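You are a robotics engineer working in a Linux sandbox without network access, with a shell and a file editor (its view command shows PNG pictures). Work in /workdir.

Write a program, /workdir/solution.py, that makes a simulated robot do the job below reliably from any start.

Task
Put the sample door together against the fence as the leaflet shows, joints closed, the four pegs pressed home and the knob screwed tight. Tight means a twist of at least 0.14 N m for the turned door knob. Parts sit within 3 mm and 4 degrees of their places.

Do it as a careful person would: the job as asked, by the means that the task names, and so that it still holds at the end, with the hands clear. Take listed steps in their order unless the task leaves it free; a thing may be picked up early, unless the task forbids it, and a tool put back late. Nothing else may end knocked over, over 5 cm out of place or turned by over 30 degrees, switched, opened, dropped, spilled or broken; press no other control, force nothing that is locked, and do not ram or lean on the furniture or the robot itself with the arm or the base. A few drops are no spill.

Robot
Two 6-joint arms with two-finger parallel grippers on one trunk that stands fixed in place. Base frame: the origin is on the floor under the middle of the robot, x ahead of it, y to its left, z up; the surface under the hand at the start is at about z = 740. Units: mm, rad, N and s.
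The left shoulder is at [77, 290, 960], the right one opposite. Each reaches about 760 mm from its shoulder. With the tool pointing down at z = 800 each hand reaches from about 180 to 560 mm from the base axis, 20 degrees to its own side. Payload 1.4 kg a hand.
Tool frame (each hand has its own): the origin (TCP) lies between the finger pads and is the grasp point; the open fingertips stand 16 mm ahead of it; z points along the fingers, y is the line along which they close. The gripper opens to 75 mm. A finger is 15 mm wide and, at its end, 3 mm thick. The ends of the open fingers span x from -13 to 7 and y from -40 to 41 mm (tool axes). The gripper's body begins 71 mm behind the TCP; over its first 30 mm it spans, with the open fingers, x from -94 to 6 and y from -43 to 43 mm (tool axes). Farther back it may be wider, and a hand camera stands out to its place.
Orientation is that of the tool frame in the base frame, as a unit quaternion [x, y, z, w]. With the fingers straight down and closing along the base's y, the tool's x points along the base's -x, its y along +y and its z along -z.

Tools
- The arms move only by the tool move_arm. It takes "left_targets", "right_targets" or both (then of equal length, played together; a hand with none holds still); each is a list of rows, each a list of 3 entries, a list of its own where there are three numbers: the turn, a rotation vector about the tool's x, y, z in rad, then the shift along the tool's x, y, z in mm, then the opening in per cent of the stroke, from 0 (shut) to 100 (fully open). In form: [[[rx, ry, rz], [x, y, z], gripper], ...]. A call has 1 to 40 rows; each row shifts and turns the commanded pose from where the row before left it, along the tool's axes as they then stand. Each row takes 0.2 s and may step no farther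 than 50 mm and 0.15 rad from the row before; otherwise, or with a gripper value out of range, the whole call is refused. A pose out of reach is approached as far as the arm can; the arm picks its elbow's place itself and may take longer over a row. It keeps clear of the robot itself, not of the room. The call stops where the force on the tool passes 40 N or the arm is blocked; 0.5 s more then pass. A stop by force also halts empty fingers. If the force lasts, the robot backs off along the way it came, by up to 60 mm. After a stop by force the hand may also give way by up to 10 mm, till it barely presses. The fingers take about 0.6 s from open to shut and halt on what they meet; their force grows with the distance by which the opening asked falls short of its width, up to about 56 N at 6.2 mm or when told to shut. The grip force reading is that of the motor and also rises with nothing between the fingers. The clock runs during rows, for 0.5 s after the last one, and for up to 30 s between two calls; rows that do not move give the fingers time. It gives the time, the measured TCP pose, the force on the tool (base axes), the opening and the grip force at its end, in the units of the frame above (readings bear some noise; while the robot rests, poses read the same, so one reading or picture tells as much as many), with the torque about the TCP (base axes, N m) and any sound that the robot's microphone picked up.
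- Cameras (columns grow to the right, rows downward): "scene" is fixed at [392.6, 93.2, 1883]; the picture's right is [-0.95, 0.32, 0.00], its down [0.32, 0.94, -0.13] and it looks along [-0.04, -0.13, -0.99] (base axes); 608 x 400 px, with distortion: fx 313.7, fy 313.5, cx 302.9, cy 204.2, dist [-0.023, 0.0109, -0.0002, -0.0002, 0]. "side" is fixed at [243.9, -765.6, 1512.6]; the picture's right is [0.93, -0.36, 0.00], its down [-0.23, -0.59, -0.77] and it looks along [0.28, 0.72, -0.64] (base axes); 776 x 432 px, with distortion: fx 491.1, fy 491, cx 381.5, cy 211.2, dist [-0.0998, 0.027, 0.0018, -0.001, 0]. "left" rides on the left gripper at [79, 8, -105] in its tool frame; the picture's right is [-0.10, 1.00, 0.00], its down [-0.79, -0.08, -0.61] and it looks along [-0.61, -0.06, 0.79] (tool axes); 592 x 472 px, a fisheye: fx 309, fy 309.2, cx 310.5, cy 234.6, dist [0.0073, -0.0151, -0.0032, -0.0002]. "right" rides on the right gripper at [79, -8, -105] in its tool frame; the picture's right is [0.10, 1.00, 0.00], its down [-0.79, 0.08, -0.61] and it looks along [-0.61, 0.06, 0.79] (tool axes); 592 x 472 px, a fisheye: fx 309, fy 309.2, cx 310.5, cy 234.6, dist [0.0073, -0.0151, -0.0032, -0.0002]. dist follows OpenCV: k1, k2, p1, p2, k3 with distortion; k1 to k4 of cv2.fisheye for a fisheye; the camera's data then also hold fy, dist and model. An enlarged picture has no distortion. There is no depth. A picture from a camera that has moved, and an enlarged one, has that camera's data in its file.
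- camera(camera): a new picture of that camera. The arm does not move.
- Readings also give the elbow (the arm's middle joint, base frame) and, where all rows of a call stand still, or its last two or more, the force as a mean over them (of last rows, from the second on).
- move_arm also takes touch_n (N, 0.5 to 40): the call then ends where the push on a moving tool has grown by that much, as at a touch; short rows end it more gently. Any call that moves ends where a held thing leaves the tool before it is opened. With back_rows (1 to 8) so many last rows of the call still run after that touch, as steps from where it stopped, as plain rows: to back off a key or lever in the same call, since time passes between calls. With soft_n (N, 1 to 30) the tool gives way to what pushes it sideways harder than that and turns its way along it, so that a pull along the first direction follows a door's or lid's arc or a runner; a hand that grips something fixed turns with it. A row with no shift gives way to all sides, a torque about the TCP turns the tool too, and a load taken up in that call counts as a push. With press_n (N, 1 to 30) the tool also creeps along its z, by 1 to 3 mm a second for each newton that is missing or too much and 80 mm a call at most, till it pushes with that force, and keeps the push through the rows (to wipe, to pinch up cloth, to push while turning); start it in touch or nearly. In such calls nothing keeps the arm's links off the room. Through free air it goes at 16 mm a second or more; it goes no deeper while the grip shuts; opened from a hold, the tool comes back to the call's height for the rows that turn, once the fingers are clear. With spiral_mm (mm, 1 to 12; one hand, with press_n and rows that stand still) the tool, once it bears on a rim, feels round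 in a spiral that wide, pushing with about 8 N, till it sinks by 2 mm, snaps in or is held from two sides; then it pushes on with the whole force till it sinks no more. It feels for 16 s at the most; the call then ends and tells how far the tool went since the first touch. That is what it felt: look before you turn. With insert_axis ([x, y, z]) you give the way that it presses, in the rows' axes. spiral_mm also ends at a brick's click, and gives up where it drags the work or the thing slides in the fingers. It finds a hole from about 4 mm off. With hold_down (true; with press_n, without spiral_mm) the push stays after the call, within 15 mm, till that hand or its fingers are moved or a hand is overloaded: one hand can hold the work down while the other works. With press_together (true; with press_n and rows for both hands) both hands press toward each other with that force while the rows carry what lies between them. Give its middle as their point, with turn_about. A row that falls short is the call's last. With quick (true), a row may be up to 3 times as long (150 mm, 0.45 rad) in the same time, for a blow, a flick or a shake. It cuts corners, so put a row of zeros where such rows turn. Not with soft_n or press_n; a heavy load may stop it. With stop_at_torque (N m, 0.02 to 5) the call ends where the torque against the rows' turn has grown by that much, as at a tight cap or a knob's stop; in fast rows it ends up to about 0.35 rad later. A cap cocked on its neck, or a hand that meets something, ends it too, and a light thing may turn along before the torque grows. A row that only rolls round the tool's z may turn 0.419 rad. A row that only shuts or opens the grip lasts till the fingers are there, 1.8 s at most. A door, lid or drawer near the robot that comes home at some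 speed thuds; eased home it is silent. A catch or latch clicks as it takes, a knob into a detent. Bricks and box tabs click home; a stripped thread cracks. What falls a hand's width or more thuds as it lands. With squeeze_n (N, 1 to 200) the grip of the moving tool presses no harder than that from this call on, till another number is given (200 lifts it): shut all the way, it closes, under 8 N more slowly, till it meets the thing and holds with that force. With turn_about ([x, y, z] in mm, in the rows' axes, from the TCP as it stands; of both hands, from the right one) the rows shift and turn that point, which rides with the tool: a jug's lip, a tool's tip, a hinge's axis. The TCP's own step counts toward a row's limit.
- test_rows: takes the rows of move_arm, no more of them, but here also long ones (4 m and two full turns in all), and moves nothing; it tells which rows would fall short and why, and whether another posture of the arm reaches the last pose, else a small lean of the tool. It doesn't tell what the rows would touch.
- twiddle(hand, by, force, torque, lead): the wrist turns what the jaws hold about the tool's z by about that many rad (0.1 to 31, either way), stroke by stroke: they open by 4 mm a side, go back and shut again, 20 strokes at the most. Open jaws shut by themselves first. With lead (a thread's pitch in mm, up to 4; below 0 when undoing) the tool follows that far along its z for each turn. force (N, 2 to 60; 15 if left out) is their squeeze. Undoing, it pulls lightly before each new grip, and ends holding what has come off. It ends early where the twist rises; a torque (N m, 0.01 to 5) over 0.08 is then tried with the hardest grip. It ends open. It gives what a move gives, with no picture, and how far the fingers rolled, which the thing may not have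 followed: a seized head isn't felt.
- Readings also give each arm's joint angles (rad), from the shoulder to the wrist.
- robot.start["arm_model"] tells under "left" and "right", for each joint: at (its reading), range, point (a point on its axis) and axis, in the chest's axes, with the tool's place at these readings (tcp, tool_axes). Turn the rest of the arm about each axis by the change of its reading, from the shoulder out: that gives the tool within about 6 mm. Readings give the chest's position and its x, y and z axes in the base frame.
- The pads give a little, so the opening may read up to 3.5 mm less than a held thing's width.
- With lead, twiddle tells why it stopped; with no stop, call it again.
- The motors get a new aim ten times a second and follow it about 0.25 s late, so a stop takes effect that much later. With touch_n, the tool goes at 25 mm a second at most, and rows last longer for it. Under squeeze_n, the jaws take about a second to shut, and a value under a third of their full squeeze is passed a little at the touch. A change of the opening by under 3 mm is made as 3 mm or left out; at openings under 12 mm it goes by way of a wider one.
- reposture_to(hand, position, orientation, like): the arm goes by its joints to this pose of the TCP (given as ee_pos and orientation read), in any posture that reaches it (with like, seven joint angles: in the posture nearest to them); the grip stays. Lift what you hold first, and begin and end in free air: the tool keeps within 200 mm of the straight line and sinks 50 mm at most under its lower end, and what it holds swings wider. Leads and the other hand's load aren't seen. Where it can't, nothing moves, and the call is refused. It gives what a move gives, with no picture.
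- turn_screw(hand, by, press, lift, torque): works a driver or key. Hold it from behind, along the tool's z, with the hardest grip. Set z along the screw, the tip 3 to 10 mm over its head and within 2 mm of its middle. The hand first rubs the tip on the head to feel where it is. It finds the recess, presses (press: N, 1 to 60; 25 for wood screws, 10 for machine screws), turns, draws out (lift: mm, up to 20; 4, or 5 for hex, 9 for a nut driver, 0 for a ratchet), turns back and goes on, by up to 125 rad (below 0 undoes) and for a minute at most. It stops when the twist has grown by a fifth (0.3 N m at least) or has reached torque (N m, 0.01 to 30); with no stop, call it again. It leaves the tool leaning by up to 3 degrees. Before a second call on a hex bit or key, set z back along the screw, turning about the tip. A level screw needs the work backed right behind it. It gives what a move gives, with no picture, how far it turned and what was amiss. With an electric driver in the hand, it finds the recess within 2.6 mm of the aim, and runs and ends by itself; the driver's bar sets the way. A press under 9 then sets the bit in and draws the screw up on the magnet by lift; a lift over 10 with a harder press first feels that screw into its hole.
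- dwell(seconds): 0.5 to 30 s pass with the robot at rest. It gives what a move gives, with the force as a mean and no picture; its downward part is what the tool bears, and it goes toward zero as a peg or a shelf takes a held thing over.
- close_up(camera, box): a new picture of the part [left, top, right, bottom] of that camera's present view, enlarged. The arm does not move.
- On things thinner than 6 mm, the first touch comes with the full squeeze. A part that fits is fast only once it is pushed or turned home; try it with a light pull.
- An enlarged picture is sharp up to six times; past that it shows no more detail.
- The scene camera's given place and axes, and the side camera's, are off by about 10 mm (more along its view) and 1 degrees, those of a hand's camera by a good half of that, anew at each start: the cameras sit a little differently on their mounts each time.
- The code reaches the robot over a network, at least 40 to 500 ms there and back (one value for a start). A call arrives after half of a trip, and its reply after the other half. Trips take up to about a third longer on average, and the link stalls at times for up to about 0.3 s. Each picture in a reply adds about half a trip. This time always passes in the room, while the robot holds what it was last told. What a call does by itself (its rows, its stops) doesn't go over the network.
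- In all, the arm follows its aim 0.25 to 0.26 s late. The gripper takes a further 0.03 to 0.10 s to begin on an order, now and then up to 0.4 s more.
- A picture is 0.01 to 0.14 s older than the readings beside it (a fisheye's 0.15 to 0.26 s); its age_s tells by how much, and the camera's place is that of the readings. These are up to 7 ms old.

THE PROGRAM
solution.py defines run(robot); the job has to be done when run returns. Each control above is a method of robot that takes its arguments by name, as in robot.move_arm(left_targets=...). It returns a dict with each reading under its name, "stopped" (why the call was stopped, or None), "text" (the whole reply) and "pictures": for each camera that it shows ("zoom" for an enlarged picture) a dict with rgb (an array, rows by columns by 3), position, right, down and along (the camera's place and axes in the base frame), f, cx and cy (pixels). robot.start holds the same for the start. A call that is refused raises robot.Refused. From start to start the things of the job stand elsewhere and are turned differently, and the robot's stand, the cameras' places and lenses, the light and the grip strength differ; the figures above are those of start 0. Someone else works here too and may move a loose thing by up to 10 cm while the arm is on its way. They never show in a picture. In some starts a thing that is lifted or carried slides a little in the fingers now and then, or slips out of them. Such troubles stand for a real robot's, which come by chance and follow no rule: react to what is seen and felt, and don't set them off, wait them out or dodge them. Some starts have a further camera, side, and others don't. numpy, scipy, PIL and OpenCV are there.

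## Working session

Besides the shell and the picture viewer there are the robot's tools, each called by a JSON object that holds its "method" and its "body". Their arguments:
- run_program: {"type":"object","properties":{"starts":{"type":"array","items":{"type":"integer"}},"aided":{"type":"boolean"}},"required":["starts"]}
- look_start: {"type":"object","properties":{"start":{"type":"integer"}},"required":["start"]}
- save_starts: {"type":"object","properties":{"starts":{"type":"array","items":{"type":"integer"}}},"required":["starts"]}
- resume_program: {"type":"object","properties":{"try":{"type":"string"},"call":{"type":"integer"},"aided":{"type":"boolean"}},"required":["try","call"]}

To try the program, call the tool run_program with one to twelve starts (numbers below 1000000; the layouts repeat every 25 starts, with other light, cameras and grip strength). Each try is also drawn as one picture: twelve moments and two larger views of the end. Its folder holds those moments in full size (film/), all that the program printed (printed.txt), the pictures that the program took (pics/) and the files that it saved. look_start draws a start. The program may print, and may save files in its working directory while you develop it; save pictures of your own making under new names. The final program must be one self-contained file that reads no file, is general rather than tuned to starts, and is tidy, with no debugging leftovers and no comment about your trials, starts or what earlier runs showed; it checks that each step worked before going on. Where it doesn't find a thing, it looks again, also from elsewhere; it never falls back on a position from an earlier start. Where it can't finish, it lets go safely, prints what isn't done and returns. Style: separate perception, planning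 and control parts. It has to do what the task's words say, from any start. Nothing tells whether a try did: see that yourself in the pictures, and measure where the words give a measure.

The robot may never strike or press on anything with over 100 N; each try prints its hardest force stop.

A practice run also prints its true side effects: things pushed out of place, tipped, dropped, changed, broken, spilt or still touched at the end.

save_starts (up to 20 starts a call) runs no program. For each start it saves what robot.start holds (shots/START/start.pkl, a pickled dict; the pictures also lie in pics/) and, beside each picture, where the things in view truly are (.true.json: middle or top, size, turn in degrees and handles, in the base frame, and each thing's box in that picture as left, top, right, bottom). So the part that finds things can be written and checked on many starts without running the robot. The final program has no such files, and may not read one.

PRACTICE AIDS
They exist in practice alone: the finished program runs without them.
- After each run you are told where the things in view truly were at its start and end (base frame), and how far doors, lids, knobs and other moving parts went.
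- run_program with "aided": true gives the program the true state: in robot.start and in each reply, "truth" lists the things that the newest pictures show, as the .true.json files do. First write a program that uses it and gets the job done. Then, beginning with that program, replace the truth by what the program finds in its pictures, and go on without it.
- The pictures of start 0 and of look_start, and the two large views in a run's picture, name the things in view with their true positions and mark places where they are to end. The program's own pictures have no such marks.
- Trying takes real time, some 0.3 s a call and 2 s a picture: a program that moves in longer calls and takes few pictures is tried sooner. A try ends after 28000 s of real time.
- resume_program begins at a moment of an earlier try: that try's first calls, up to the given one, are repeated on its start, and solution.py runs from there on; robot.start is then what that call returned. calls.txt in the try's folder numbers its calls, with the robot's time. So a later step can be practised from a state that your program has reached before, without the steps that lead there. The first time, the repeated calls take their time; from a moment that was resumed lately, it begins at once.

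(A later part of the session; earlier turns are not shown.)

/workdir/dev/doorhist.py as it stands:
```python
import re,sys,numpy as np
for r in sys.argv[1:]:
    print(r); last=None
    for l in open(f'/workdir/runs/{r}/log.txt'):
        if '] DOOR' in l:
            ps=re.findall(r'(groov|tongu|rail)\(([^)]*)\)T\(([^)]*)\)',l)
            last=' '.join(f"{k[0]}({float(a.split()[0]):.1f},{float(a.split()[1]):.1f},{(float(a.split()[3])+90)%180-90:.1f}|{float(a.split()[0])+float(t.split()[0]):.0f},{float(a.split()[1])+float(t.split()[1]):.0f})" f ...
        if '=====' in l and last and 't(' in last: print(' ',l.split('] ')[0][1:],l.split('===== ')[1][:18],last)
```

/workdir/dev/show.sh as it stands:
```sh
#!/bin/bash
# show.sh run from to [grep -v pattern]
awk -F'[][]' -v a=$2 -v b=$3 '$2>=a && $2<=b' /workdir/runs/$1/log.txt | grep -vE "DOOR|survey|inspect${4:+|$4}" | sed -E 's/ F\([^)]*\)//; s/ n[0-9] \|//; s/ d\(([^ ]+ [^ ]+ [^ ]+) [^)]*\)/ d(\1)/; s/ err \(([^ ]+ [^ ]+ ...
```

```bash
cd /workdir && grep -E "=====|DOOR" runs/041_start207/log.txt | cut -c1-260 | head -20; grep -E "survey" runs/041_start207/log.txt | cut -c1-200 | head -5; W=200 dev/show.sh 041_start207 0 75
```

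```text
[35] DOOR groov(111.8 -7.7 -0.0 0.0 0.0)T(0.2 7.7 0.0 0.0 0.0) rail(-10.4 -118.7 0.0 -0.1 0.0)T(0.4 -0.3 -0.0 0.0 0.0)
[35] ===== pushing the right rail home t=79 real=193
[48] DOOR groov(111.8 -7.6 -0.0 -0.1 0.0)T(1.2 7.6 0.0 0.0 0.0) rail(-6.6 -119.0 0.0 -0.0 0.0)T(0.6 0.0 -0.0 0.0 0.0)
[48] ===== pushing the right rail home t=103 real=229
[70] DOOR groov(112.0 -7.4 -0.0 0.0 0.0)T(1.0 7.4 0.0 0.0 0.0) rail(-6.7 -119.4 0.0 0.3 0.0)T(0.7 -0.6 -0.0 0.0 0.0)
[70] ===== pushing the right rail home t=146 real=288
[94] DOOR groov(112.0 -7.3 -0.0 0.0 0.0)T(1.0 7.3 0.0 0.0 0.0) rail(-6.7 -120.3 0.0 0.5 0.0)T(0.7 -0.7 -0.0 0.0 0.0)
[94] ===== pushing the right rail home t=193 real=356
[123] DOOR groov(112.3 -7.1 -0.0 0.1 0.0)T(0.7 7.1 0.0 0.0 0.0) rail(-11.0 -117.6 0.0 -0.1 0.0)T(1.0 -0.4 -0.0 0.0 0.0)
[123] ===== pushing the right rail home t=235 real=437
[135] DOOR groov(112.1 -7.1 -0.0 -0.0 0.0)T(0.9 7.1 0.0 0.0 0.0) rail(-6.7 -117.5 0.0 0.2 0.0)T(0.7 -0.5 -0.0 0.0 0.0)
[135] ===== pushing the right rail home t=259 real=470
[156] DOOR groov(112.1 -7.2 -0.0 0.0 0.0)T(0.9 7.2 0.0 0.0 0.0) rail(-6.7 -119.2 0.0 -0.1 0.0)T(0.7 0.2 -0.0 0.0 0.0)
[156] ===== pushing the right rail home t=300 real=525
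[180] DOOR groov(112.1 -7.3 -0.0 -0.1 0.0)T(0.9 7.3 0.0 0.0 0.0) rail(-6.6 -119.8 0.0 0.1 0.0)T(0.6 -0.2 -0.0 0.0 0.0)
[180] ===== pushing the right rail home t=346 real=584
[207] DOOR groov(112.3 -7.2 -0.0 0.1 0.0)T(0.7 7.2 0.0 0.0 0.0) rail(-10.8 -117.9 0.0 -0.1 0.0)T(1.8 -0.1 -0.0 0.0 0.0)
[207] ===== pushing the right rail home t=386 real=650
[6] survey grooved(113.5 -6.6 0.0 -0.3 0.0) peg(5.0 -375.0 2.0 0.0 0.0) peg(43.0 -375.0 2.0 0.0 0.0) peg(81.0 -375.0 2.0 0.0 0.0) peg(119.0 -375.0 2.0 0.0 0.0) tongued(-118.1 -296.9 0.0 0.2 0.0) rail(
[1] swing l (-306.3 536.8 227.6 60.2 2.4) e(-2.3 -3.1 -3.8)
[2] swing r (-306.3 -476.6 227.7 -60.2 2.4) e(-0.1 1.1 -3.6)
[6] fetch rail right grip (-1.5 0 19.9 0 10) open 54 final True
[6] fetch rail right grip (-1.5 0 19.9 0 10) open 54 final True
[7] swing r (-44.7 -90 147.2 0 17.2) e(4.7 1 11)
[8] look #1 r (-44.1 -104.5 132.5 0.6 14.3) sh 0.69/2702 d(5.3 -13.4 -3.7) n1 LOW board(35 306)0.39/178
[9] swing r (-91.2 -133 117 68.8 11.5) e(0.3 -0.6 -0.1)
[10] look #2 r (-89 -135.5 117 68.6 11.7) sh 0.82/931 d(2.4 -3.2 0) n1
[11] swing r (-24.7 -250 107.2 0 17.2) e(1 -1.4 -0.2)
[12] look #3 r (-27.5 -246.2 108.6 1 17.4) sh 0.79/1973 d(-1.7 2.4 1.2) n1
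[12] fetch rail right grip (-2.9 0 20.3 0 20) open 54 final True
[13] swing r (36.9 -280.4 68.3 0.1 20) e(-1.4 0.9 -0.5)
[14] look #4 r (38 -282 68.4 -0.1 20.1) sh 0.84/1438 d(-0.2 -0.8 -0.3) rail (39.8 -280.4 0 0.1 0) 0.88/198 T(0.2 0.4 0 0 0)
[16] line (36.9 -280.4 42.3 0.1 20) e(0.6 -2.4 0.2)
[17] look #5 r (36.8 -280.7 42.5 0.1 20.4) sh 0.82/1381 d(0.4 -2.7 0.5) rail (39.8 -280.3 0 0.1 0) 0.83/214 T(0.2 0.3 0 0 0)
[18] line (36.9 -280.3 20.3 0.1 20) e(-1 0.8 -1.1)
[20] look #6 r (38.2 -280.7 21.2 0.1 20.3) sh 0.80/1062 d(-0.1 0.5 -0.1) rail (39.9 -280.7 -0.1 0 0.2) 0.86/189 T(0.1 0.6 0.1 0 0)
[20] pick rail opening 37.4 force 49.7
[21] line (38.2 -280.7 41.2 0.1 20.3) e(3 -0.2 2.8) load (36.7 -280.5 17.1 -0.2 0.3)
[22] line (35.2 -280.5 72.7 -0.1 19.8) e(2.1 0.1 1.4) load (34.4 -280.5 50 -0.4 0.9)
[23] swing r (-12.6 -118.8 72.3 0.1 20.2) e(0.3 -0.7 1.5)
[24] look #7 r (-14.2 -117.4 69 0.2 19.8) sh 0.70/1453 d(-1.2 0.7 -1.7) rail (-12.7 -117.4 47.8 0.2 0.6) 0.83/181 T(0.7 -0.6 -0.8 0 0) LOW board(108 307)0.32/198
[25] line (-12.6 -118.8 45.2 0 20.2) e(0.4 -1.3 1.3) load (-11.6 -117.6 22.7 0.3 0.6)
[26] line (-12.6 -118.8 26.7 0 20.2) e(1.2 -0.2 1.6) load (-12.3 -118.6 3.8 0 0.4)
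[27] look #8 r (-13.2 -118.7 25.5 0.1 20) sh 0.76/1131 d(0.6 -0.1 0.4) rail (-11.6 -118.7 4.4 0 0.2) 0.86/190 T(0.5 -0.4 -0.4 0 0)
[30] settle 3x left (-0.3 -0.2 0.2 0.1 0.3 0)
[31] look #9 r (-11.4 -118.4 23.7 0 20.4) sh 0.77/1114 d(-0.2 -0.1 -0.1) rail (-9.6 -118.4 2.5 0 0.3) 0.86/190 T(0.7 -0.6 -0.5 0 0)
[32] dip 3.1 -> (-10.6 -118.6 0.5 0 0.2)
[34] line (-12.2 -118.8 68.3 0.1 20.1) e(-1.5 -0.2 -0.3)
[35] look #10 r (-10.8 -118.5 68.1 0 20.6) sh 0.80/1663 d(0 0.1 -0.4) rail (-10.4 -118.7 0 -0.1 0) 0.86/199 T(0.4 -0.3 0 0 0)
[35] ===== pushing the right rail home t=79 real=193
[36] swing r (-128.1 -117.6 68.2 -0.1 28) e(-0.7 2.6 -1.2)
[37] look #11 r (-128.4 -120.2 69.7 -0.2 28.3) sh 0.70/2896 d(-1 -0.1 0.3) rail (-10.8 -118.8 0 0 0) 0.88/237 T(0.8 -0.2 0 0 0)
[39] line (-128.5 -117.8 21.7 0 28) e(0.4 1.2 0.1)
[40] settle 1x left (0.1 1.1 -0.3 -0.2 0.1 0.4)
[41] line (-110.5 -118.8 21.7 0 28) e(10.6 -1.2 1)
[42] line (-103.6 -119.4 22.3 0 28) e(16.5 -1.5 1.3) f(1 0 0)
[43] line (-103 -119.9 22.9 0 28) e(16.9 -1.8 1.6) f(2 0 0)
[44] line (-102.8 -120.3 23.3 0 28) e(16.3 -1.7 1.8) f(4 0 0)
[45] line (-102 -120.4 23.6 0 28) e(16.6 -1.9 1.8) f(5 0 0)
[46] line (-124.5 -118.5 25.8 0.6 24.6) e(2.6 1.8 0)
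[47] line (-127.2 -120.3 68.3 0.3 24.5) e(-0.2 0.4 -0.6)
[48] look #12 r (-126.8 -120.4 68.9 0.3 24.6) sh 0.70/3048 d(0.2 0.3 0.1) rail (-6.6 -119 0 0 0) 0.76/143 T(0.6 0 0 0 0)
[48] ===== pushing the right rail home t=103 real=229
[49] swing r (47.9 -119.3 68.3 0 20) e(1.8 -3.4 -1.3)
[51] line (47.9 -119.3 21.3 0 20) e(-0.7 -0.4 -1)
[52] look #13 r (48.2 -118.9 21.8 0 20) sh 0.75/1085 d(-0.4 0 -0.5) n1
[55] line (48.4 -119 68.3 -0.1 20) e(-0.8 -0.5 -1.2)
[56] look #14 r (49.1 -119 68.5 0 19.8) sh 0.81/1372 d(-0.1 -0.5 -1) rail (-5.7 -119 0 -0.2 0) 0.97/120 T(-0.3 0 0 0 0)
[57] swing r (-123.5 -117.6 68.2 -0.2 28) e(-0.4 0.5 -0.2)
[58] look #15 r (-123.5 -117.8 68.3 -0.3 27.7) sh 0.72/2868 d(-0.4 0.4 -0.1) rail (-6.6 -119 0 -0.1 0) 0.84/237 T(0.6 0 0 0 0)
[60] line (-124.3 -117.8 21.7 -0.1 28) e(-0.9 -0.6 -1.5)
[61] settle 1x left (0 -0.2 -0.1 -0.1 0 -0.3)
[62] line (-106.3 -117.4 21.7 0 28) e(14.6 -0.6 0.8)
[63] line (-103.6 -117.7 22.2 0 28) e(16.2 -0.4 1.2) f(1 0 0)
[64] line (-102.5 -117.7 22.7 0 28) e(16.6 -0.3 1.4) f(3 0 0)
[65] line (-101.9 -117.6 23.1 0 28) e(17 -0.1 1.7) f(4 0 0)
[66] line (-101.7 -117.5 23.4 0 28) e(16.8 -0.1 1.9) f(5 0 0)
[67] line (-101.2 -117.4 23.7 0 28) e(16.8 0.2 1.9) f(7 0 0)
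[68] line (-124 -117.6 25.8 0.5 25) e(1.5 1.8 0.8)
[69] line (-125.5 -119.3 68.3 0.5 24.8) e(-0.5 -0.5 1.2)
[70] look #16 r (-125.4 -118.7 66.9 0.6 25) sh 0.70/3027 d(-0.4 0.2 -0.2) rail (-6.7 -119.4 0 0.3 0) 0.70/148 T(0.7 -0.6 0 0 0)
[70] ===== pushing the right rail home t=146 real=288
[71] swing r (47.8 -119.8 68.3 0 20) e(0.8 -2.9 -1.3)
[73] line (47.8 -119.8 21.3 0 20) e(-0.8 -0.8 -0.5)
[74] look #17 r (48.3 -119 21.5 0 20.4) sh 0.74/1079 d(-0.2 0 -0.2) n1
[75] settle 1x left (-1.1 -0.1 -1 0.4 0.5 -0.8)
```

```bash
cd /workdir && cat src/30_vision.py
```

```text
# ----------------------------------------------------------------------------
# Perception: fitting the shapes to a picture
# ----------------------------------------------------------------------------

# Brightness, red over blue and red over green (logarithms, against the felt),
# each with its spread, for lit and for shaded faces.
TONES = {
    PINE: (((0.55, 0.3, 0.16), (0.22, 0.06, 0.03)), ((-0.1, 0.42, 0.2), (0.35, 0.1, 0.05))),
    CEDAR: (((0.1, 0.75, 0.47), (0.25, 0.13, 0.08)), ((-0.6, 0.8, 0.5), (0.35, 0.16, 0.09))),
    WALNUT: (((-0.15, 0.4, 0.3), (0.2, 0.09, 0.045)), ((-0.85, 0.53, 0.34), (0.35, 0.13, 0.07))),
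    FELT: (((0, 0, 0), (0.25, 0.06, 0.04)), ((-0.4, 0.04, 0.02), (0.3, 0.08, 0.045))),
    BLACK: (((-0.65, 0.11, 0.11), (0.25, 0.08, 0.05)), ((-1.1, 0.2, 0.16), (0.3, 0.16, 0.09))),
    STEEL: (((0.2, 0.05, 0.08), (1.0, 1.0, 1.0)),),
    UNKNOWN: (((0.2, 0.2, 0.15), (0.7, 0.3, 0.18)),),
    TABLE: (((0.45, 0.44, 0.245), (0.25, 0.07, 0.035)),),
    DESK_MAT: (((-0.25, 0.0, -0.12), (0.25, 0.07, 0.045)),),
}
LIT_TONES = np.array([TONES[material][0][0] for material in sorted(TONES)])
TO_TONE = np.array([[1 / 3, 1 / 3, 1 / 3], [1, 0, -1], [1, -1, 0]], np.float32)
WHITE = math.log(255 + 6)
FISHEYE_RADIUS = 312
EDGE_NOISE = 1.5
WELL_MET = 0.75
FIXED_CAMERA = np.diag(spread(0.01, 0.001) ** 2)


def sample(image, pixels):
    """Interpolated values of an image at an array of (column, row) places."""
    places = pixels.reshape(-1, 2).astype(np.float32)
    padded = np.vstack([places, np.zeros((-len(places) % 1024 + 1024, 2), np.float32)]).reshape(-1, 1024, 2)
    values = cv2.remap(image, padded, None, cv2.INTER_LINEAR, borderMode=cv2.BORDER_REPLICATE)
    return values.reshape(-1, *image.shape[2:])[:len(places)].reshape(*pixels.shape[:-1], *image.shape[2:])


def stated_pose(picture):
    axes = np.stack([picture["right"], picture["down"], picture["along"]], axis=1)
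    return pose(picture["position"], Rotation.from_matrix(axes).as_matrix())


class View:
    """A picture with its lens, the camera's pose and that pose's covariance.

    Riders are bodies that move with the camera, such as the fingers and what they hold.
    """

    def __init__(self, picture, place, covariance, riders=()):
        self.rgb = np.asarray(picture["rgb"])[..., :3].astype(np.float32)
        self.size = np.array(self.rgb.shape[1::-1])
        self.focus = np.array([picture["f"], picture.get("fy", picture["f"])])
        self.centre = np.array([picture["cx"], picture["cy"]])
        self.distortion = picture.get("dist")
        self.fisheye = picture.get("model") == "fisheye"
        self.pose = place
        self.covariance = covariance
        self.riders = list(riders)
        self.smooth = cv2.GaussianBlur(self.rgb, (0, 0), 0.6)
        self.tone = np.log(self.smooth + 6) @ TO_TONE.T
        self.felt = None
        self.belief = {}

    def move(self, place):
        change = place @ inverse(self.pose)
        for rider in self.riders:
            rider.pose = change @ rider.pose
        self.pose = place
        return change

    def pixels(self, points):
        local = carry(inverse(self.pose), points)
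        across, ahead, k = local[..., :2], local[..., 2:], self.distortion
        if self.fisheye:
            radius = np.maximum(np.linalg.norm(across, axis=-1, keepdims=True), 1e-9)
            angle = np.arctan2(radius, ahead)
            bent = angle * np.polyval([*k[::-1], 1], np.minimum(angle, 1.3) ** 2)
            return across * bent / radius * self.focus + self.centre
        plane = np.clip(across / np.maximum(ahead, 1e-3), -1.5, 1.5)
        if k is not None:
            x, y = plane[..., 0], plane[..., 1]
            square = x * x + y * y
            scale = 1 + square * (k[0] + square * (k[1] + square * k[4]))
            plane = np.stack([x * scale + 2 * k[2] * x * y + k[3] * (square + 2 * x * x),
                              y * scale + k[2] * (square + 2 * y * y) + 2 * k[3] * x * y], axis=-1)
        return plane * self.focus + self.centre

    def shows(self, pixels, margin=4):
        inside = np.all((pixels > margin) & (pixels < self.size - 1 - margin), axis=-1)
        if self.fisheye:
            inside &= np.linalg.norm(pixels - self.centre, axis=-1) < FISHEYE_RADIUS - margin
        return inside

    def rays(self, pixels):
        """Directions through about these pixels."""
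        plane = (pixels - self.centre) / self.focus
        radius = np.linalg.norm(plane, axis=-1, keepdims=True)
        ahead = radius / np.tan(np.maximum(radius, 1e-6)) if self.fisheye else np.ones_like(radius)
        return unit(np.concatenate([plane, ahead], axis=-1)) @ self.pose[:3, :3].T

    def slopes(self, points):
        """How the pixels of points change as these move along x, y and z."""
        here = self.pixels(points)
        return np.stack([(self.pixels(points + 0.01 * axis) - here) / 0.01 for axis in np.eye(3)], axis=-1)

    def grid(self, bodies, low, high, count):
        """What a grid of rays in a box of pixels meets: points, index of the body, material."""
        low, high = np.maximum(low, 0), np.minimum(high, self.size)
        stride = max(1.0, math.sqrt(np.prod(np.maximum(high - low, 1)) / count))
        columns, rows = np.meshgrid(np.arange(low[0], high[0], stride), np.arange(low[1], high[1], stride))
        pixels = np.stack([columns.ravel(), rows.ravel()], axis=-1)
        rays = self.rays(pixels[self.shows(pixels)])
        reach, owner, material, _ = cast(bodies, self.pose[:3, 3], rays)
        return self.pose[:3, 3] + rays * reach[:, None], owner, material

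    def exposed(self, kinds):
        """A material's tones, and what becomes of the lit one where the picture is too bright for it."""
        mean, width = np.array(kinds[0])
        bright = np.linalg.solve(TO_TONE, self.felt + mean + (0.12, 0, 0))
        if bright.max() <= WHITE:
            return kinds
        glaring = TO_TONE @ np.minimum(bright, WHITE) - self.felt
        return (*kinds, (glaring, width + 0.25 * np.abs(glaring - mean)))

    def balance(self, bodies, fallback=None):
        """Take the felt's colour from where it should show, and judge each pixel's material by it."""
        points, _, material = self.grid(bodies, np.zeros(2), self.size, 3000)
        self.felt = fallback
        if (material == FELT).sum() > 150 or (fallback is None and (material == FELT).any()):
            tones = sample(self.tone, self.pixels(points[material == FELT]))
            cool = tones[tones[:, 2] <= np.median(tones[:, 2]) + 0.04]
            self.felt = np.median(cool, axis=0)
        if self.felt is None:
            self.felt = np.median(self.tone.reshape(-1, 3), axis=0)
        tone = cv2.GaussianBlur(self.tone, (0, 0), 0.8) - np.float32(self.felt)
        likelihood = dict.fromkeys(TONES, 0)
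        for material, kinds in TONES.items():
            for mean, width in self.exposed(kinds):
                misfit = np.square((tone - np.float32(mean)) / np.float32(width)) @ np.full(3, -0.5, np.float32)
                likelihood[material] += np.exp(misfit) / np.float32(np.prod(width))
        total = sum(likelihood.values()) + 1e-6
        self.belief = {material: value / total for material, value in likelihood.items()}


def motion(points, pivot):
    """How points move as a pose about the pivot is nudged: one 3 x 6 matrix each."""
    turning = np.stack([np.cross(axis, points - pivot) for axis in np.eye(3)], axis=-1)
    return np.concatenate([np.broadcast_to(np.eye(3), turning.shape), turning], axis=-1)


def best_step(view, points, maps, layer, pivot, covariance, sign):
    """The likeliest nudge that lays points on high values of their maps (cross-entropy search)."""
    random = np.random.default_rng(0)
    prior = np.linalg.inv(covariance)
    step, cloud = np.zeros(6), covariance
    for size in (900, 400, 300, 200, 200, 150, 150):
        change = nudge(pose(pivot), step) @ pose(-pivot)
        moved = carry(change if sign > 0 else inverse(change), points)
        slopes = sign * view.slopes(moved) @ motion(moved, pivot + step[:3])
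        trials = random.multivariate_normal(np.zeros(6), cloud, size)
        offsets = (trials @ slopes.reshape(-1, 6).T).reshape(size, -1, 2)
        blur = float(np.clip(0.25 * offsets.std(axis=0).mean(), 0.6, 8))
        pixels = view.pixels(moved) + offsets
        score = np.zeros(size)
        for index in np.unique(layer):
            chosen = pixels[:, layer == index]
            values = sample(cv2.GaussianBlur(maps[index], (0, 0), blur), chosen)
            score += np.where(view.shows(chosen, 0), values, 0.5).sum(axis=1)
        steps = step + trials
        score = score / len(points) - 0.002 * np.einsum("ni,ij,nj->n", steps, prior, steps)
        elite = steps[np.argsort(-score)[:max(15, size // 20)]]
        step, cloud = elite.mean(axis=0), 1.3 * np.cov(elite.T) + 0.1 * cloud
    return step


def thinned(groups, count):
    """Indices of about count points from each of several boolean selections."""
    random = np.random.default_rng(0)
    return np.concatenate([random.permutation(np.flatnonzero(group))[:count] for group in groups])


def place_camera(view, bodies):
    """Move the camera roughly to where the colours of the picture match the bodies."""
    points, owner, material = view.grid(bodies, np.zeros(2), view.size, 9000)
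    fixed = np.isin(owner, [index for index, body in enumerate(bodies) if body not in view.riders])
    wood = fixed & (material < FELT)
    chosen = thinned([wood, fixed & (material == FELT)], 600)
    if wood.sum() > 20:
        hidden = view.belief[BLACK] * 0.5
        maps = {kind: view.belief[kind] + hidden for kind in range(BLACK)}
        step = best_step(view, points[chosen], maps, material[chosen], view.pose[:3, 3], view.covariance, -1)
        view.move(nudge(view.pose, step))


def surroundings(view, bodies, body, border, count=2500):
    """Points on a body and round its outline as the view has them, and which are which."""
    outline = view.pixels(carry(body.pose, body.shape.points))
    points, owner, material = view.grid(bodies, outline.min(axis=0) - border, outline.max(axis=0) + border, count)
    own = body.shape.solids[0].material
    index = bodies.index(body)
    if not len(points):
        return points, np.zeros(0, bool), np.zeros(0, bool)
    rim, nearest = cKDTree(outline).query(view.pixels(points))
    hiding = [i for i, other in enumerate(bodies) if other.kind in ("fingers", "palm")]
    around = (owner != index) & (material != own) & (rim < border) & ~np.isin(owner, hiding)
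    eye = view.pose[:3, 3]
    depth = np.linalg.norm(carry(body.pose, body.shape.points[nearest]) - eye, axis=1)
    points = np.where(around[:, None], eye + unit(points - eye) * depth[:, None], points)
    return points, (owner == index) & (material == own), around


def pixel_doubt(view, points, pivot, covariance):
    slopes = view.slopes(points) @ motion(points, pivot)
    return float(np.sqrt(np.median(np.einsum("nik,kl,nil->n", slopes, covariance, slopes))))


def place_body(view, bodies, body):
    """Roughly the pose in which the picture shows a doubtful body's colour."""
    covariance = body.covariance
    corners = carry(body.pose, body.shape.points)
    corners = corners[view.shows(view.pixels(corners))]
    doubt = pixel_doubt(view, corners, body.pose[:3, 3], covariance) if len(corners) > 10 else 0
    if doubt < 2:
        return body.pose
    points, inside, around = surroundings(view, bodies, body, float(np.clip(1.5 * doubt, 6, 25)))
    if inside.sum() <= 20:
        return body.pose
    chosen = thinned([inside, around], 350)
    belief = view.belief[body.shape.solids[0].material]
    return nudge(body.pose, best_step(view, points[chosen], [1 - belief, belief], inside[chosen].astype(int),
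                                      body.pose[:3, 3], covariance, 1))


def standing_out(view, bodies, body):
    """By how much more a body's colour shows on it than round it, from 0 to 1; None if it is out of sight."""
    points, inside, around = surroundings(view, bodies, body, 7, 1500)
    if inside.sum() < 12:
        return None
    belief = sample(view.belief[body.shape.solids[0].material], view.pixels(points))
    return float(max(0.0, belief[inside].mean() - belief[around].sum() / max(around.sum(), 1)))


def expected_tone(bodies, eye, rays):
    """The tone, distance and material that rays should meet."""
    reach, owner, material, normal = cast(bodies, eye, rays)
    light = 0.5 + 0.5 * np.clip(normal[:, 2], 0, 1)
    for index in np.unique(owner[material <= CEDAR]):
        chosen = np.flatnonzero(owner == index)
        spots = eye + rays[chosen] * reach[chosen, None] + 0.4 * normal[chosen]
        covered = depth_in(bodies[index], spots[None] + np.array([[[0, 0, 4]], [[0, 0, 8.5]]])).max(axis=0) > 0
        light[chosen[covered]] = 0.25
    tone = LIT_TONES[material]
    tone[:, 0] += np.log(light)
    return tone, reach, material


def in_the_dark(view, bodies, peg):
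    """The points of a peg that can't be made out: before a hole, or in the shade of the fingers that hold it."""
    rims = np.vstack([carry(body.pose, body.shape.points[body.shape.marked]) for body in bodies])
    apart = cKDTree(view.pixels(rims)).query(view.pixels(carry(peg.pose, peg.shape.points)))[0]
    return (apart < 8) | ((peg.shape.points[:, 2] > 20) & (peg in view.riders))


class Edges:
    """The points of the bodies' edges that a view should show, with the step in tone across each."""

    def __init__(self, view, bodies, wanted):
        eye = view.pose[:3, 3]
        found = []
        for index, body in enumerate(bodies):
            if body in wanted:
                points = carry(body.pose, body.shape.points)
                ahead = (points - eye) @ view.pose[:3, 2] > 20
                plain = ~in_the_dark(view, bodies, body) if body.kind == "peg" else True
                chosen = np.flatnonzero(view.shows(view.pixels(points), 6) & ahead & plain)
                found.append((np.full(len(chosen), index), body.shape.points[chosen], points[chosen],
                              body.shape.tangents[chosen] @ body.pose[:3, :3].T, body.shape.marked[chosen]))
        owner, local, points, tangents, marked = (np.concatenate(column) for column in zip(*found))
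        sight = points - eye
        distance = np.linalg.norm(sight, axis=1)
        across = np.cross(unit(sight), tangents)
        near = cast(bodies, eye, unit(sight))[0] > distance - 1.5
        keep = near & (np.linalg.norm(across, axis=1) > 0.25)
        owner, local, sight, across, distance, marked = (
            column[keep] for column in (owner, local, sight, unit(across), distance, marked))
        (tone_a, reach_a, kind_a), (tone_b, reach_b, kind_b) = (
            expected_tone(bodies, eye, unit(sight + side * across)) for side in (0.25, -0.25))
        self.contrast = tone_a - tone_b
        strength = np.linalg.norm(self.contrast, axis=1)
        self.unsigned = marked | ((np.maximum(kind_a, kind_b) >= STEEL) & (kind_a != BLACK) & (kind_b != BLACK))
        self.strength = np.where(self.unsigned, 0.4, strength)
        slack = np.array([4.0 if body.kind in ROUND_PARTS else 1.5 for body in bodies])[owner]
        keep = (np.abs(np.minimum(reach_a, reach_b) - distance) < slack) & (marked | (strength > 0.12))
        keep &= (kind_a != BLACK) | (kind_b != BLACK)
        self.owner, self.local, self.across = owner[keep], local[keep], across[keep]
        self.contrast, self.unsigned, self.strength = self.contrast[keep], self.unsigned[keep], self.strength[keep]
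        self.marked = marked[keep]

    def points(self, bodies):
        points = np.empty_like(self.local)
        for index in np.unique(self.owner):
            points[self.owner == index] = carry(bodies[index].pose, self.local[self.owner == index])
        return points

    def agreement(self, view, points):
        """How well the picture's tone steps as the edges should, if they lie at these points: from 0 to 1 each."""
        pixels = view.pixels(points)
        normal = 1.2 * unit(view.pixels(points + 0.1 * self.across) - pixels)
        step = sample(view.tone, pixels + normal) - sample(view.tone, pixels - normal)
        fitting = np.where(self.unsigned, np.linalg.norm(step, axis=-1), (step * unit(self.contrast)).sum(axis=-1))
        return np.clip(fitting / (0.5 * self.strength), 0, 1) * view.shows(pixels)

    def match(self, view, points, radius):
        """For each point: pixels per mm across its edge, how far off the picture's edge lies, and if one is there."""
        slopes = view.slopes(points)
        sight = points - view.pose[:3, 3]
        along = unit(np.einsum("nij,nj->ni", slopes, np.cross(self.across, sight)))
        normal = along[:, ::-1] * (-1, 1)
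        normal *= np.sign(np.einsum("ni,nij,nj->n", normal, slopes, self.across))[:, None]
        steps = np.arange(-radius - 1, radius + 1.01, 0.5)
        lines = view.pixels(points)[:, None] + steps[:, None] * normal[:, None]
        tone, colour = (np.gradient(sum(sample(image, lines + side * along[:, None]) for side in (-1, 0, 1)), axis=1)
                        * 2 / 3 for image in (view.tone, view.smooth))
        steep = np.linalg.norm(colour, axis=2)
        fitting = np.where(self.unsigned[:, None], 0.7 * np.linalg.norm(tone, axis=2),
                           np.einsum("nki,ni->nk", tone, unit(self.contrast)))
        peak = (steep[:, 1:-1] >= steep[:, :-2]) & (steep[:, 1:-1] > steep[:, 2:])
        merit = np.minimum(fitting[:, 1:-1], 0.25 * self.strength[:, None]) * np.exp(-(steps[1:-1] / radius) ** 2)
        best = np.where(peak, merit, 0).argmax(axis=1) + 1
        rows = np.arange(len(best))
        before, top, after = steep[rows, best - 1], steep[rows, best], steep[rows, best + 1]
        offset = steps[best] + 0.25 * (before - after) / np.minimum(before - 2 * top + after, -1e-6)
        there = peak[rows, best - 1] & (fitting[rows, best] > 0.015 + 0.04 * self.strength)
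        return np.einsum("ni,nij->nj", normal, slopes), np.clip(offset, -radius - 1, radius + 1), there


def slide(view, bodies, body):
    """By how much to shift a body along its length so that the edges across it are met better."""
    size = body.shape.high - body.shape.low
    axis = body.pose[:3, size.argmax()]
    if axis @ body.covariance[:3, :3] @ axis < 0.25:
        return np.zeros(3)
    edges = Edges(view, bodies, [body])
    crossing = np.abs(edges.across @ axis) > 0.2
    shifts = np.linspace(-1, 1, 161) * (6 + 0.1 * size.max())
    scores = edges.agreement(view, edges.points(bodies) + shifts[:, None, None] * axis)[:, crossing].sum(axis=1)
    return shifts[scores.argmax()] * axis * (scores.max() > 1.15 * scores[np.abs(shifts) < 1].max() + 1)


class Fit:
    """Moves the camera and the doubtful bodies till their edges lie on the picture's.

    Afterwards it holds the camera's covariance, each moved body's doubt, and for each body how
    many edge points it has in view, the share that was met and the evidence that they add up to.
    """

    def __init__(self, view, bodies, wanted, priors, radii=(7, 4, 2.5, 2)):
        free = [body for body in wanted if body.doubt is not None]
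        self.priors = priors = dict(priors)
        information = block_diag(*(np.linalg.inv(item.covariance) for item in [view] + free))
        for turn, radius in enumerate(radii):
            if turn % 2 == 0:
                edges = Edges(view, bodies, wanted)
            points = edges.points(bodies)
            gain, offset, there = edges.match(view, points, radius)
            rows = np.zeros((len(points), len(information)))
            fixed = np.isin(edges.owner, [i for i, body in enumerate(bodies) if body not in view.riders])
            rows[fixed, :6] = -np.einsum("ni,nij->nj", gain[fixed], motion(points[fixed], view.pose[:3, 3]))
            for slot, body in enumerate(free, 1):
                own = edges.owner == bodies.index(body)
                rows[own, 6 * slot:6 * slot + 6] = np.einsum("ni,nij->nj", gain[own], motion(points[own], body.pose[:3, 3]))
            drift = np.concatenate([gap(priors.get(item, item.pose), item.pose) for item in [view] + free])
            step = np.zeros(len(information))
            for width in np.geomspace(radius / 2, radius / 4, 6):
                weight = there * np.minimum(edges.strength / 0.6, 1) / (1 + ((offset - rows @ step) / width) ** 2) ** 2
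                normal = rows.T @ (rows * weight[:, None]) / EDGE_NOISE ** 2 + information
                step = np.linalg.solve(normal, rows.T @ (weight * offset) / EDGE_NOISE ** 2 - information @ drift)
            for slot, item in enumerate([view] + free):
                priors.setdefault(item, item.pose)
                if slot:
                    item.pose = nudge(item.pose, step[6 * slot:6 * slot + 6])
            change = view.move(nudge(view.pose, step[:6]))
            priors.update({rider: change @ priors[rider] for rider in view.riders if rider in priors})
        covariance = np.linalg.inv(normal)
        met = there & (np.abs(offset - rows @ step) < 0.8)
        self.covariance = covariance[:6, :6]
        axes = block_diag(np.eye(6), *(body.axes for body in free))
        self.doubts = dict(zip(free, np.sqrt(np.diag(axes.T @ covariance @ axes)).reshape(-1, 6)[1:]))
        self.counts = {body: int((edges.owner == bodies.index(body)).sum()) for body in wanted}
        self.shares = {body: met[edges.owner == bodies.index(body)].sum() / max(self.counts[body], 1) for body in wanted}
        votes = np.where(met, 1, -0.5) * np.where(edges.marked, 3, 1)
        self.evidence = {body: votes[edges.owner == bodies.index(body)].sum() for body in wanted}
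        self.count = int(fixed.sum())
        self.share = met[fixed].sum() / max(self.count, 1)
        self.poses = {body: body.pose for body in wanted}

    def beats(self, other, body):
        return self.evidence[body] > other.evidence[body] + 3 + 0.02 * other.counts[body]


def fit_alone(view, bodies, body, prior):
    """Fit one body to a view whose camera is known: from where it is, from where its colour shows and from farther
    along its length. A later fit is kept if it is clearly the better one."""
    def attempt(start, centre, rival=None):
        body.pose = start
        fit = Fit(view, bodies, [body], {body: centre}, (4, 3, 2.5, 2))
        kept = fit if rival is None or fit.beats(rival, body) else rival
        body.pose = kept.poses[body]
        return kept

    covariance, view.covariance = view.covariance, FIXED_CAMERA
    best = attempt(body.pose, prior)
    if best.shares[body] < WELL_MET:
        body.pose = prior
        best = attempt(place_body(view, bodies, body), prior, best)
    shift = slide(view, bodies, body)
    if shift.any():
        best = attempt(shifted(body.pose, *shift), shifted(prior, *shift), best)
    view.covariance = covariance
    return best


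def hand_bodies(tool, opening):
    return [Body("fingers", tool, shape=finger_shape(round(opening * 4) / 4)), Body("palm", tool)]


def fit_mount(picture, mount, covariance, opening, felt):
    """Where a hand's camera truly sits in the tool's frame, judged by the outline of the fingers."""
    view = View(picture, mount, covariance)
    bodies = hand_bodies(np.eye(4), opening)
    view.balance([], felt)
    points, inside, around = surroundings(view, bodies, bodies[0], 22, 9000)
    chosen = thinned([inside, around], 600)
    maps = [1 - view.belief[BLACK], view.belief[BLACK]]
    view.move(nudge(mount, best_step(view, points[chosen], maps, inside[chosen].astype(int),
                                     mount[:3, 3], covariance, -1)))
    return view, Fit(view, bodies, bodies[:1], {view: mount})
```

```bash
cd /workdir && grep -E "DOOR" runs/041_start315/log.txt | cut -c1-200 | head -3; grep -E "survey" runs/041_start315/log.txt | cut -c1-100 | head -2; for r in 041_start2{10,20,21,24} 041_start3{01,05,08,12,19,23}; do grep -m1 survey runs/$r/log.txt | cut -c1-50; done; python3 dev/doorhist.py 041_start312 041_start319 041_start221 041_start210 041_start220
```

```text
[34] DOOR groov(111.4 0.0 0.0 0.2 0.0)T(0.6 -0.0 -0.0 0.0 0.0)
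[63] DOOR groov(111.5 -0.5 0.0 0.1 0.0)T(0.5 0.5 -0.0 0.0 0.0) rail(-12.2 -111.7 -0.0 0.6 0.0)T(0.2 9.7 0.0 0.0 0.0)
[79] DOOR groov(112.1 -0.6 0.0 0.1 0.0)T(0.9 0.6 -0.0 0.0 0.0) rail(0.9 -110.9 -0.0 0.3 0.0)T(-0.9 9.9 0.0 0.0 0.0)
[6] survey grooved(112.0 0.0 0.0 0.0 0.0) peg(5.0 -375.0 2.0 0.0 0.0) peg(41.4 -376.3 2.0 0.0 0.0) p
[6] survey grooved(112.0 0.0 0.0 0.0 0.0) peg(5.0 
[6] survey grooved(112.0 0.0 0.0 0.0 0.0) peg(5.0 
[6] survey grooved(112.0 0.0 0.0 0.0 0.0) peg(5.0 
[6] survey grooved(112.0 0.0 0.0 0.0 0.0) peg(5.0 
[6] survey grooved(112.0 0.0 0.0 0.0 0.0) peg(5.0 
[6] survey grooved(112.0 0.0 0.0 0.0 0.0) peg(5.0 
[6] survey grooved(112.0 0.0 0.0 0.0 0.0) peg(5.0 
[6] survey grooved(112.0 0.0 0.0 0.0 0.0) peg(5.0 
[6] survey grooved(112.0 0.0 0.0 0.0 0.0) peg(5.0 
[6] survey grooved(113.1 1.8 -0.0 -0.0 0.0) peg(5.
041_start312
  486 squaring the rails g(113.5,-0.4,-0.1|113,-1) r(21.2,-112.0,0.1|21,-112) r(21.3,111.1,-0.1|21,109) t(-112.9,0.9,0.4|-112,-2)
  496 pushing the tongue g(113.6,-0.4,-0.1|113,-1) r(21.2,-111.7,-0.1|21,-112) r(21.1,110.7,-0.2|21,109) t(-111.7,-0.7,0.4|-112,-2)
  526 pressing peg 1 hom g(113.8,-0.4,0.0|113,-1) r(22.9,-111.4,0.0|21,-112) r(22.8,110.6,0.0|21,110) t(-69.6,-1.0,0.0|-70,-1)
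  560 pressing peg 2 hom g(113.1,-0.9,-0.2|112,-1) r(21.8,-111.6,-0.2|21,-112) r(22.5,110.4,-0.2|21,110) t(-69.6,-1.0,0.0|-70,-1)
  620 pushing the tongue g(112.7,-0.7,0.1|112,-1) r(21.8,-111.8,0.1|21,-112) r(21.5,110.2,0.1|21,110) t(-70.7,-0.4,0.0|-70,-1)
  632 pressing peg 3 hom g(113.4,-0.7,0.0|113,-1) r(22.3,-111.7,0.0|21,-112) r(22.4,110.3,0.0|21,110) t(-69.8,-0.4,-0.1|-70,-1)
  670 pressing peg 4 hom g(113.2,-0.7,-0.2|113,-1) r(21.8,-111.3,-0.2|21,-112) r(22.7,110.7,-0.2|21,110) t(-70.6,-0.7,0.2|-70,-1)
  723 pushing the tongue g(113.0,-0.7,-0.2|113,-1) r(21.7,-111.4,-0.2|21,-112) r(22.3,110.6,-0.2|21,110) t(-70.9,-0.4,-0.2|-69,-1)
  733 screwing the knob  g(113.8,-0.7,-0.3|113,-1) r(22.2,-111.2,-0.3|21,-112) r(23.3,110.8,-0.3|21,110) t(-69.8,-0.4,-0.1|-70,-1)
  882 pushing the tongue g(111.5,0.0,-0.3|110,-1) r(20.0,-110.5,-0.3|15,-110) r(21.1,111.5,-0.3|21,112) t(-73.3,3.6,-1.6|-74,3)
  898 squaring the door  g(112.9,-0.0,-0.5|113,-1) r(20.9,-110.2,-0.5|21,-111) r(22.9,111.8,-0.5|21,111) t(-69.8,1.7,-0.1|-70,0)
  918 None t=1625 real=2 g(113.7,-0.2,-0.2|113,-1) r(22.2,-110.8,-0.2|21,-112) r(23.2,111.2,-0.2|21,110) t(-70.1,0.2,-0.1|-70,-1)
  923 pushing the tongue r(22.2,-110.8,-0.2|21,-112) r(23.2,111.2,-0.2|21,110) t(-71.5,-1.4,-0.1|-70,-1)
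  932 None t=1649 real=2 g(114.0,-0.2,-0.3|113,-1) r(22.4,-110.7,-0.3|21,-112) r(23.6,111.3,-0.3|21,110) t(-69.7,0.7,-0.1|-70,-1)
  937 pushing the tongue r(20.8,-112.0,-0.3|21,-112) r(21.9,110.0,-0.3|21,110) t(-71.3,-1.0,-0.1|-70,-1)
  947 None t=1675 real=2 g(114.1,-1.4,-0.2|113,-1) r(22.7,-112.1,-0.2|21,-112) r(23.5,109.9,-0.2|21,110) t(-69.8,0.6,-0.1|-70,-1)
  952 pushing the tongue r(22.7,-112.1,-0.2|21,-112) r(23.5,109.9,-0.2|21,110) t(-71.3,-1.0,-0.1|-70,-1)
  961 None t=1700 real=2 g(114.3,-1.4,-0.3|113,-1) r(22.7,-112.0,-0.3|21,-112) r(23.8,110.0,-0.3|21,110) t(-69.8,0.7,0.0|-70,-1)
  966 pushing the tongue r(22.7,-112.0,-0.3|21,-112) r(23.8,110.0,-0.3|21,110) t(-71.3,-0.9,-0.1|-70,-1)
  975 None t=1725 real=2 g(114.4,-1.4,-0.2|113,-1) r(23.0,-112.1,-0.2|21,-112) r(23.7,109.9,-0.2|21,110) t(-69.8,0.9,-0.1|-70,-1)
  980 pushing the tongue r(23.0,-112.1,-0.2|21,-112) r(23.7,109.9,-0.2|21,110) t(-71.3,-0.8,-0.1|-70,-1)
  990 None t=1751 real=2 g(114.3,-1.4,-0.4|113,-1) r(22.6,-111.8,-0.4|21,-112) r(24.1,110.2,-0.4|21,110) t(-69.7,0.8,0.0|-70,-1)
  995 pushing the tongue r(22.6,-111.8,-0.4|21,-112) r(24.1,110.2,-0.4|21,110) t(-71.3,-0.8,-0.1|-70,-1)
  1004 None t=1776 real=2 g(114.3,-1.4,-0.3|113,-1) r(22.7,-111.9,-0.3|21,-111) r(23.9,110.1,-0.3|21,111) t(-69.8,0.7,0.0|-70,-1)
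  1009 pushing the tongue r(22.7,-111.9,-0.3|21,-111) r(23.9,110.1,-0.3|21,111) t(-71.3,-0.8,-0.1|-70,-1)
  1019 None t=1802 real=2 g(114.2,-1.4,-0.3|113,-1) r(22.5,-111.9,-0.3|21,-111) r(23.8,110.1,-0.3|21,111) t(-69.8,0.6,-0.1|-70,-1)
  1024 pushing the tongue r(22.5,-111.9,-0.3|21,-111) r(23.8,110.1,-0.3|21,111) t(-71.3,-0.8,-0.1|-70,-1)
  1033 None t=1827 real=2 g(114.3,-1.4,-0.4|113,-1) r(22.5,-111.8,-0.4|21,-111) r(24.1,110.2,-0.4|21,111) t(-69.8,0.8,0.0|-70,-1)
  1038 pushing the tongue r(22.5,-111.8,-0.4|21,-111) r(24.1,110.2,-0.4|21,111) t(-71.3,-0.8,-0.1|-70,-1)
041_start319
  394 pushing the tongue g(113.5,0.6,0.0|113,0) r(20.7,-111.4,-0.3|21,-111) r(21.1,111.7,0.1|21,111) t(-112.9,1.4,0.2|-112,3)
  417 pushing the tongue g(113.9,0.5,-0.1|113,0) r(20.5,-110.7,-0.5|21,-111) r(21.0,112.1,-0.1|21,111) t(-112.7,-1.4,0.0|-112,-2)
  438 pushing the tongue g(114.1,0.5,0.0|113,0) r(20.5,-111.3,-0.3|21,-111) r(21.0,111.5,0.0|21,111) t(-112.5,2.5,0.2|-112,3)
  461 pushing the tongue g(114.2,0.4,-0.2|113,0) r(20.6,-110.7,-0.4|21,-111) r(21.0,112.1,-0.2|21,111) t(-112.4,-1.6,0.1|-112,-2)
  482 pushing the tongue g(114.4,0.4,-0.2|113,0) r(20.6,-111.0,-0.3|21,-111) r(21.2,111.8,0.0|21,111) t(-112.4,2.9,0.2|-112,3)
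  507 pushing the tongue g(114.4,0.4,-0.2|113,0) r(20.4,-110.8,-0.4|21,-111) r(21.1,112.1,-0.1|21,111) t(-112.1,-1.0,0.0|-110,-2)
  528 pushing the tongue g(113.5,0.0,-0.5|113,0) r(20.2,-110.8,-0.4|21,-111) r(21.1,112.3,-0.1|21,111) t(-111.4,-0.0,-0.1|-110,0)
  549 pushing the tongue g(114.0,-0.0,-0.4|113,0) r(20.7,-111.1,-0.3|21,-111) r(21.2,111.7,0.0|21,111) t(-110.8,2.7,0.5|-110,3)
  573 pushing the tongue g(114.4,-0.0,-0.2|113,0) r(20.4,-110.7,-0.4|21,-111) r(21.1,112.1,-0.1|21,111) t(-110.6,-1.4,0.4|-110,-2)
041_start221
041_start210
  437 pushing the tongue g(113.0,0.4,0.0|113,0) r(20.3,-110.1,-0.4|21,-111) r(21.0,111.5,-0.1|21,111) t(-112.4,4.5,0.2|-112,6)
  458 pushing the tongue g(113.2,0.4,-0.2|113,0) r(20.4,-111.0,-0.2|21,-111) r(20.9,111.6,0.0|21,111) t(-112.3,-2.4,0.0|-112,-3)
  491 pressing peg 1 hom g(113.9,0.3,-0.3|113,0) r(22.4,-110.2,-0.3|21,-111) r(23.5,111.8,-0.3|21,111) t(-69.7,1.1,0.0|-70,1)
  531 pressing peg 2 hom g(113.1,-0.0,-0.1|113,0) r(21.8,-110.8,-0.1|21,-111) r(22.4,111.2,-0.1|21,111) t(-69.7,1.1,0.0|-70,1)
  583 pressing peg 3 hom g(111.7,0.1,-0.1|111,-1) r(20.5,-110.8,-0.1|21,-111) r(20.8,111.2,-0.1|18,111) t(-69.7,1.1,0.0|-72,0)
  620 pushing the tongue g(111.3,0.2,0.3|111,-1) r(20.9,-111.3,0.3|21,-111) r(19.7,110.7,0.3|18,111) t(-73.4,1.0,1.0|-72,0)
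  631 pressing peg 4 hom g(112.8,0.2,0.0|113,-1) r(21.8,-110.9,0.0|22,-111) r(21.7,111.1,0.0|21,111) t(-69.7,0.3,0.1|-70,0)
  670 screwing the knob  g(113.5,0.1,0.0|113,-1) r(22.5,-110.9,0.0|21,-111) r(22.6,111.1,0.0|21,111) t(-70.0,0.6,0.2|-70,0)
  829 pushing the tongue g(112.0,0.1,0.3|110,-1) r(21.6,-111.4,0.3|16,-112) r(20.4,110.6,0.3|21,110) t(-73.9,-2.1,-1.4|-74,-1)
  843 None t=1494 real=2 g(113.2,0.1,0.1|113,-1) r(22.3,-111.0,0.1|21,-112) r(22.1,111.0,0.1|21,110) t(-69.6,-1.1,0.0|-70,-2)
041_start220
  333 pushing the tongue g(113.2,0.9,-0.1|113,0) r(21.4,-110.7,-0.1|21,-111) r(21.0,111.4,-0.3|21,111) t(-111.7,1.0,0.1|-110,1)
  352 pushing the tongue g(113.2,0.9,-0.1|113,0) r(21.4,-110.8,0.0|21,-111) r(21.0,111.4,-0.4|21,111) t(-100.5,3.0,0.5|-100,2)
  402 pressing peg 1 hom g(113.6,0.8,-0.1|113,0) r(22.5,-110.1,-0.1|21,-111) r(22.8,111.9,-0.1|21,111) t(-69.5,0.9,0.0|-70,0)
  436 pressing peg 2 hom g(113.1,0.2,-0.1|113,0) r(21.8,-110.6,-0.1|21,-111) r(22.3,111.4,-0.1|21,111) t(-69.5,0.9,0.0|-70,0)
  469 pressing peg 3 hom g(112.8,0.3,-0.2|113,0) r(21.5,-110.5,-0.2|21,-111) r(22.1,111.5,-0.2|21,111) t(-69.5,0.9,0.0|-70,0)
  513 pushing the tongue g(112.7,0.5,0.0|113,0) r(21.7,-110.5,0.0|21,-111) r(21.8,111.5,0.0|21,111) t(-70.6,1.1,0.2|-70,0)
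  524 pressing peg 4 hom g(113.6,0.6,-0.3|113,0) r(22.1,-110.0,-0.3|21,-111) r(23.1,112.0,-0.3|21,111) t(-69.5,1.1,0.0|-70,0)
  557 screwing the knob  g(113.2,0.7,0.1|113,0) r(22.4,-110.5,0.1|21,-111) r(21.9,111.5,0.1|21,111) t(-70.2,0.5,0.4|-70,0)
  759 pushing the tongue g(111.5,0.6,0.1|108,0) r(20.6,-110.5,0.1|13,-110) r(20.4,111.5,0.1|20,112) t(-75.5,1.3,-2.2|-76,2)
  772 pushing the tongue g(112.3,0.4,0.4|113,0) r(22.0,-111.2,0.4|21,-110) r(20.6,110.8,0.4|21,112) t(-70.3,2.5,0.2|-70,2)
  787 squaring the door  g(113.4,0.5,0.0|113,0) r(22.5,-110.6,0.0|21,-111) r(22.4,111.4,0.0|21,111) t(-69.6,1.5,0.0|-70,0)
  811 None t=1672 real=2 g(114.0,-0.3,0.1|113,0) r(23.2,-111.4,0.1|21,-112) r(22.8,110.6,0.1|21,110) t(-69.9,-0.6,0.2|-70,-2)
```

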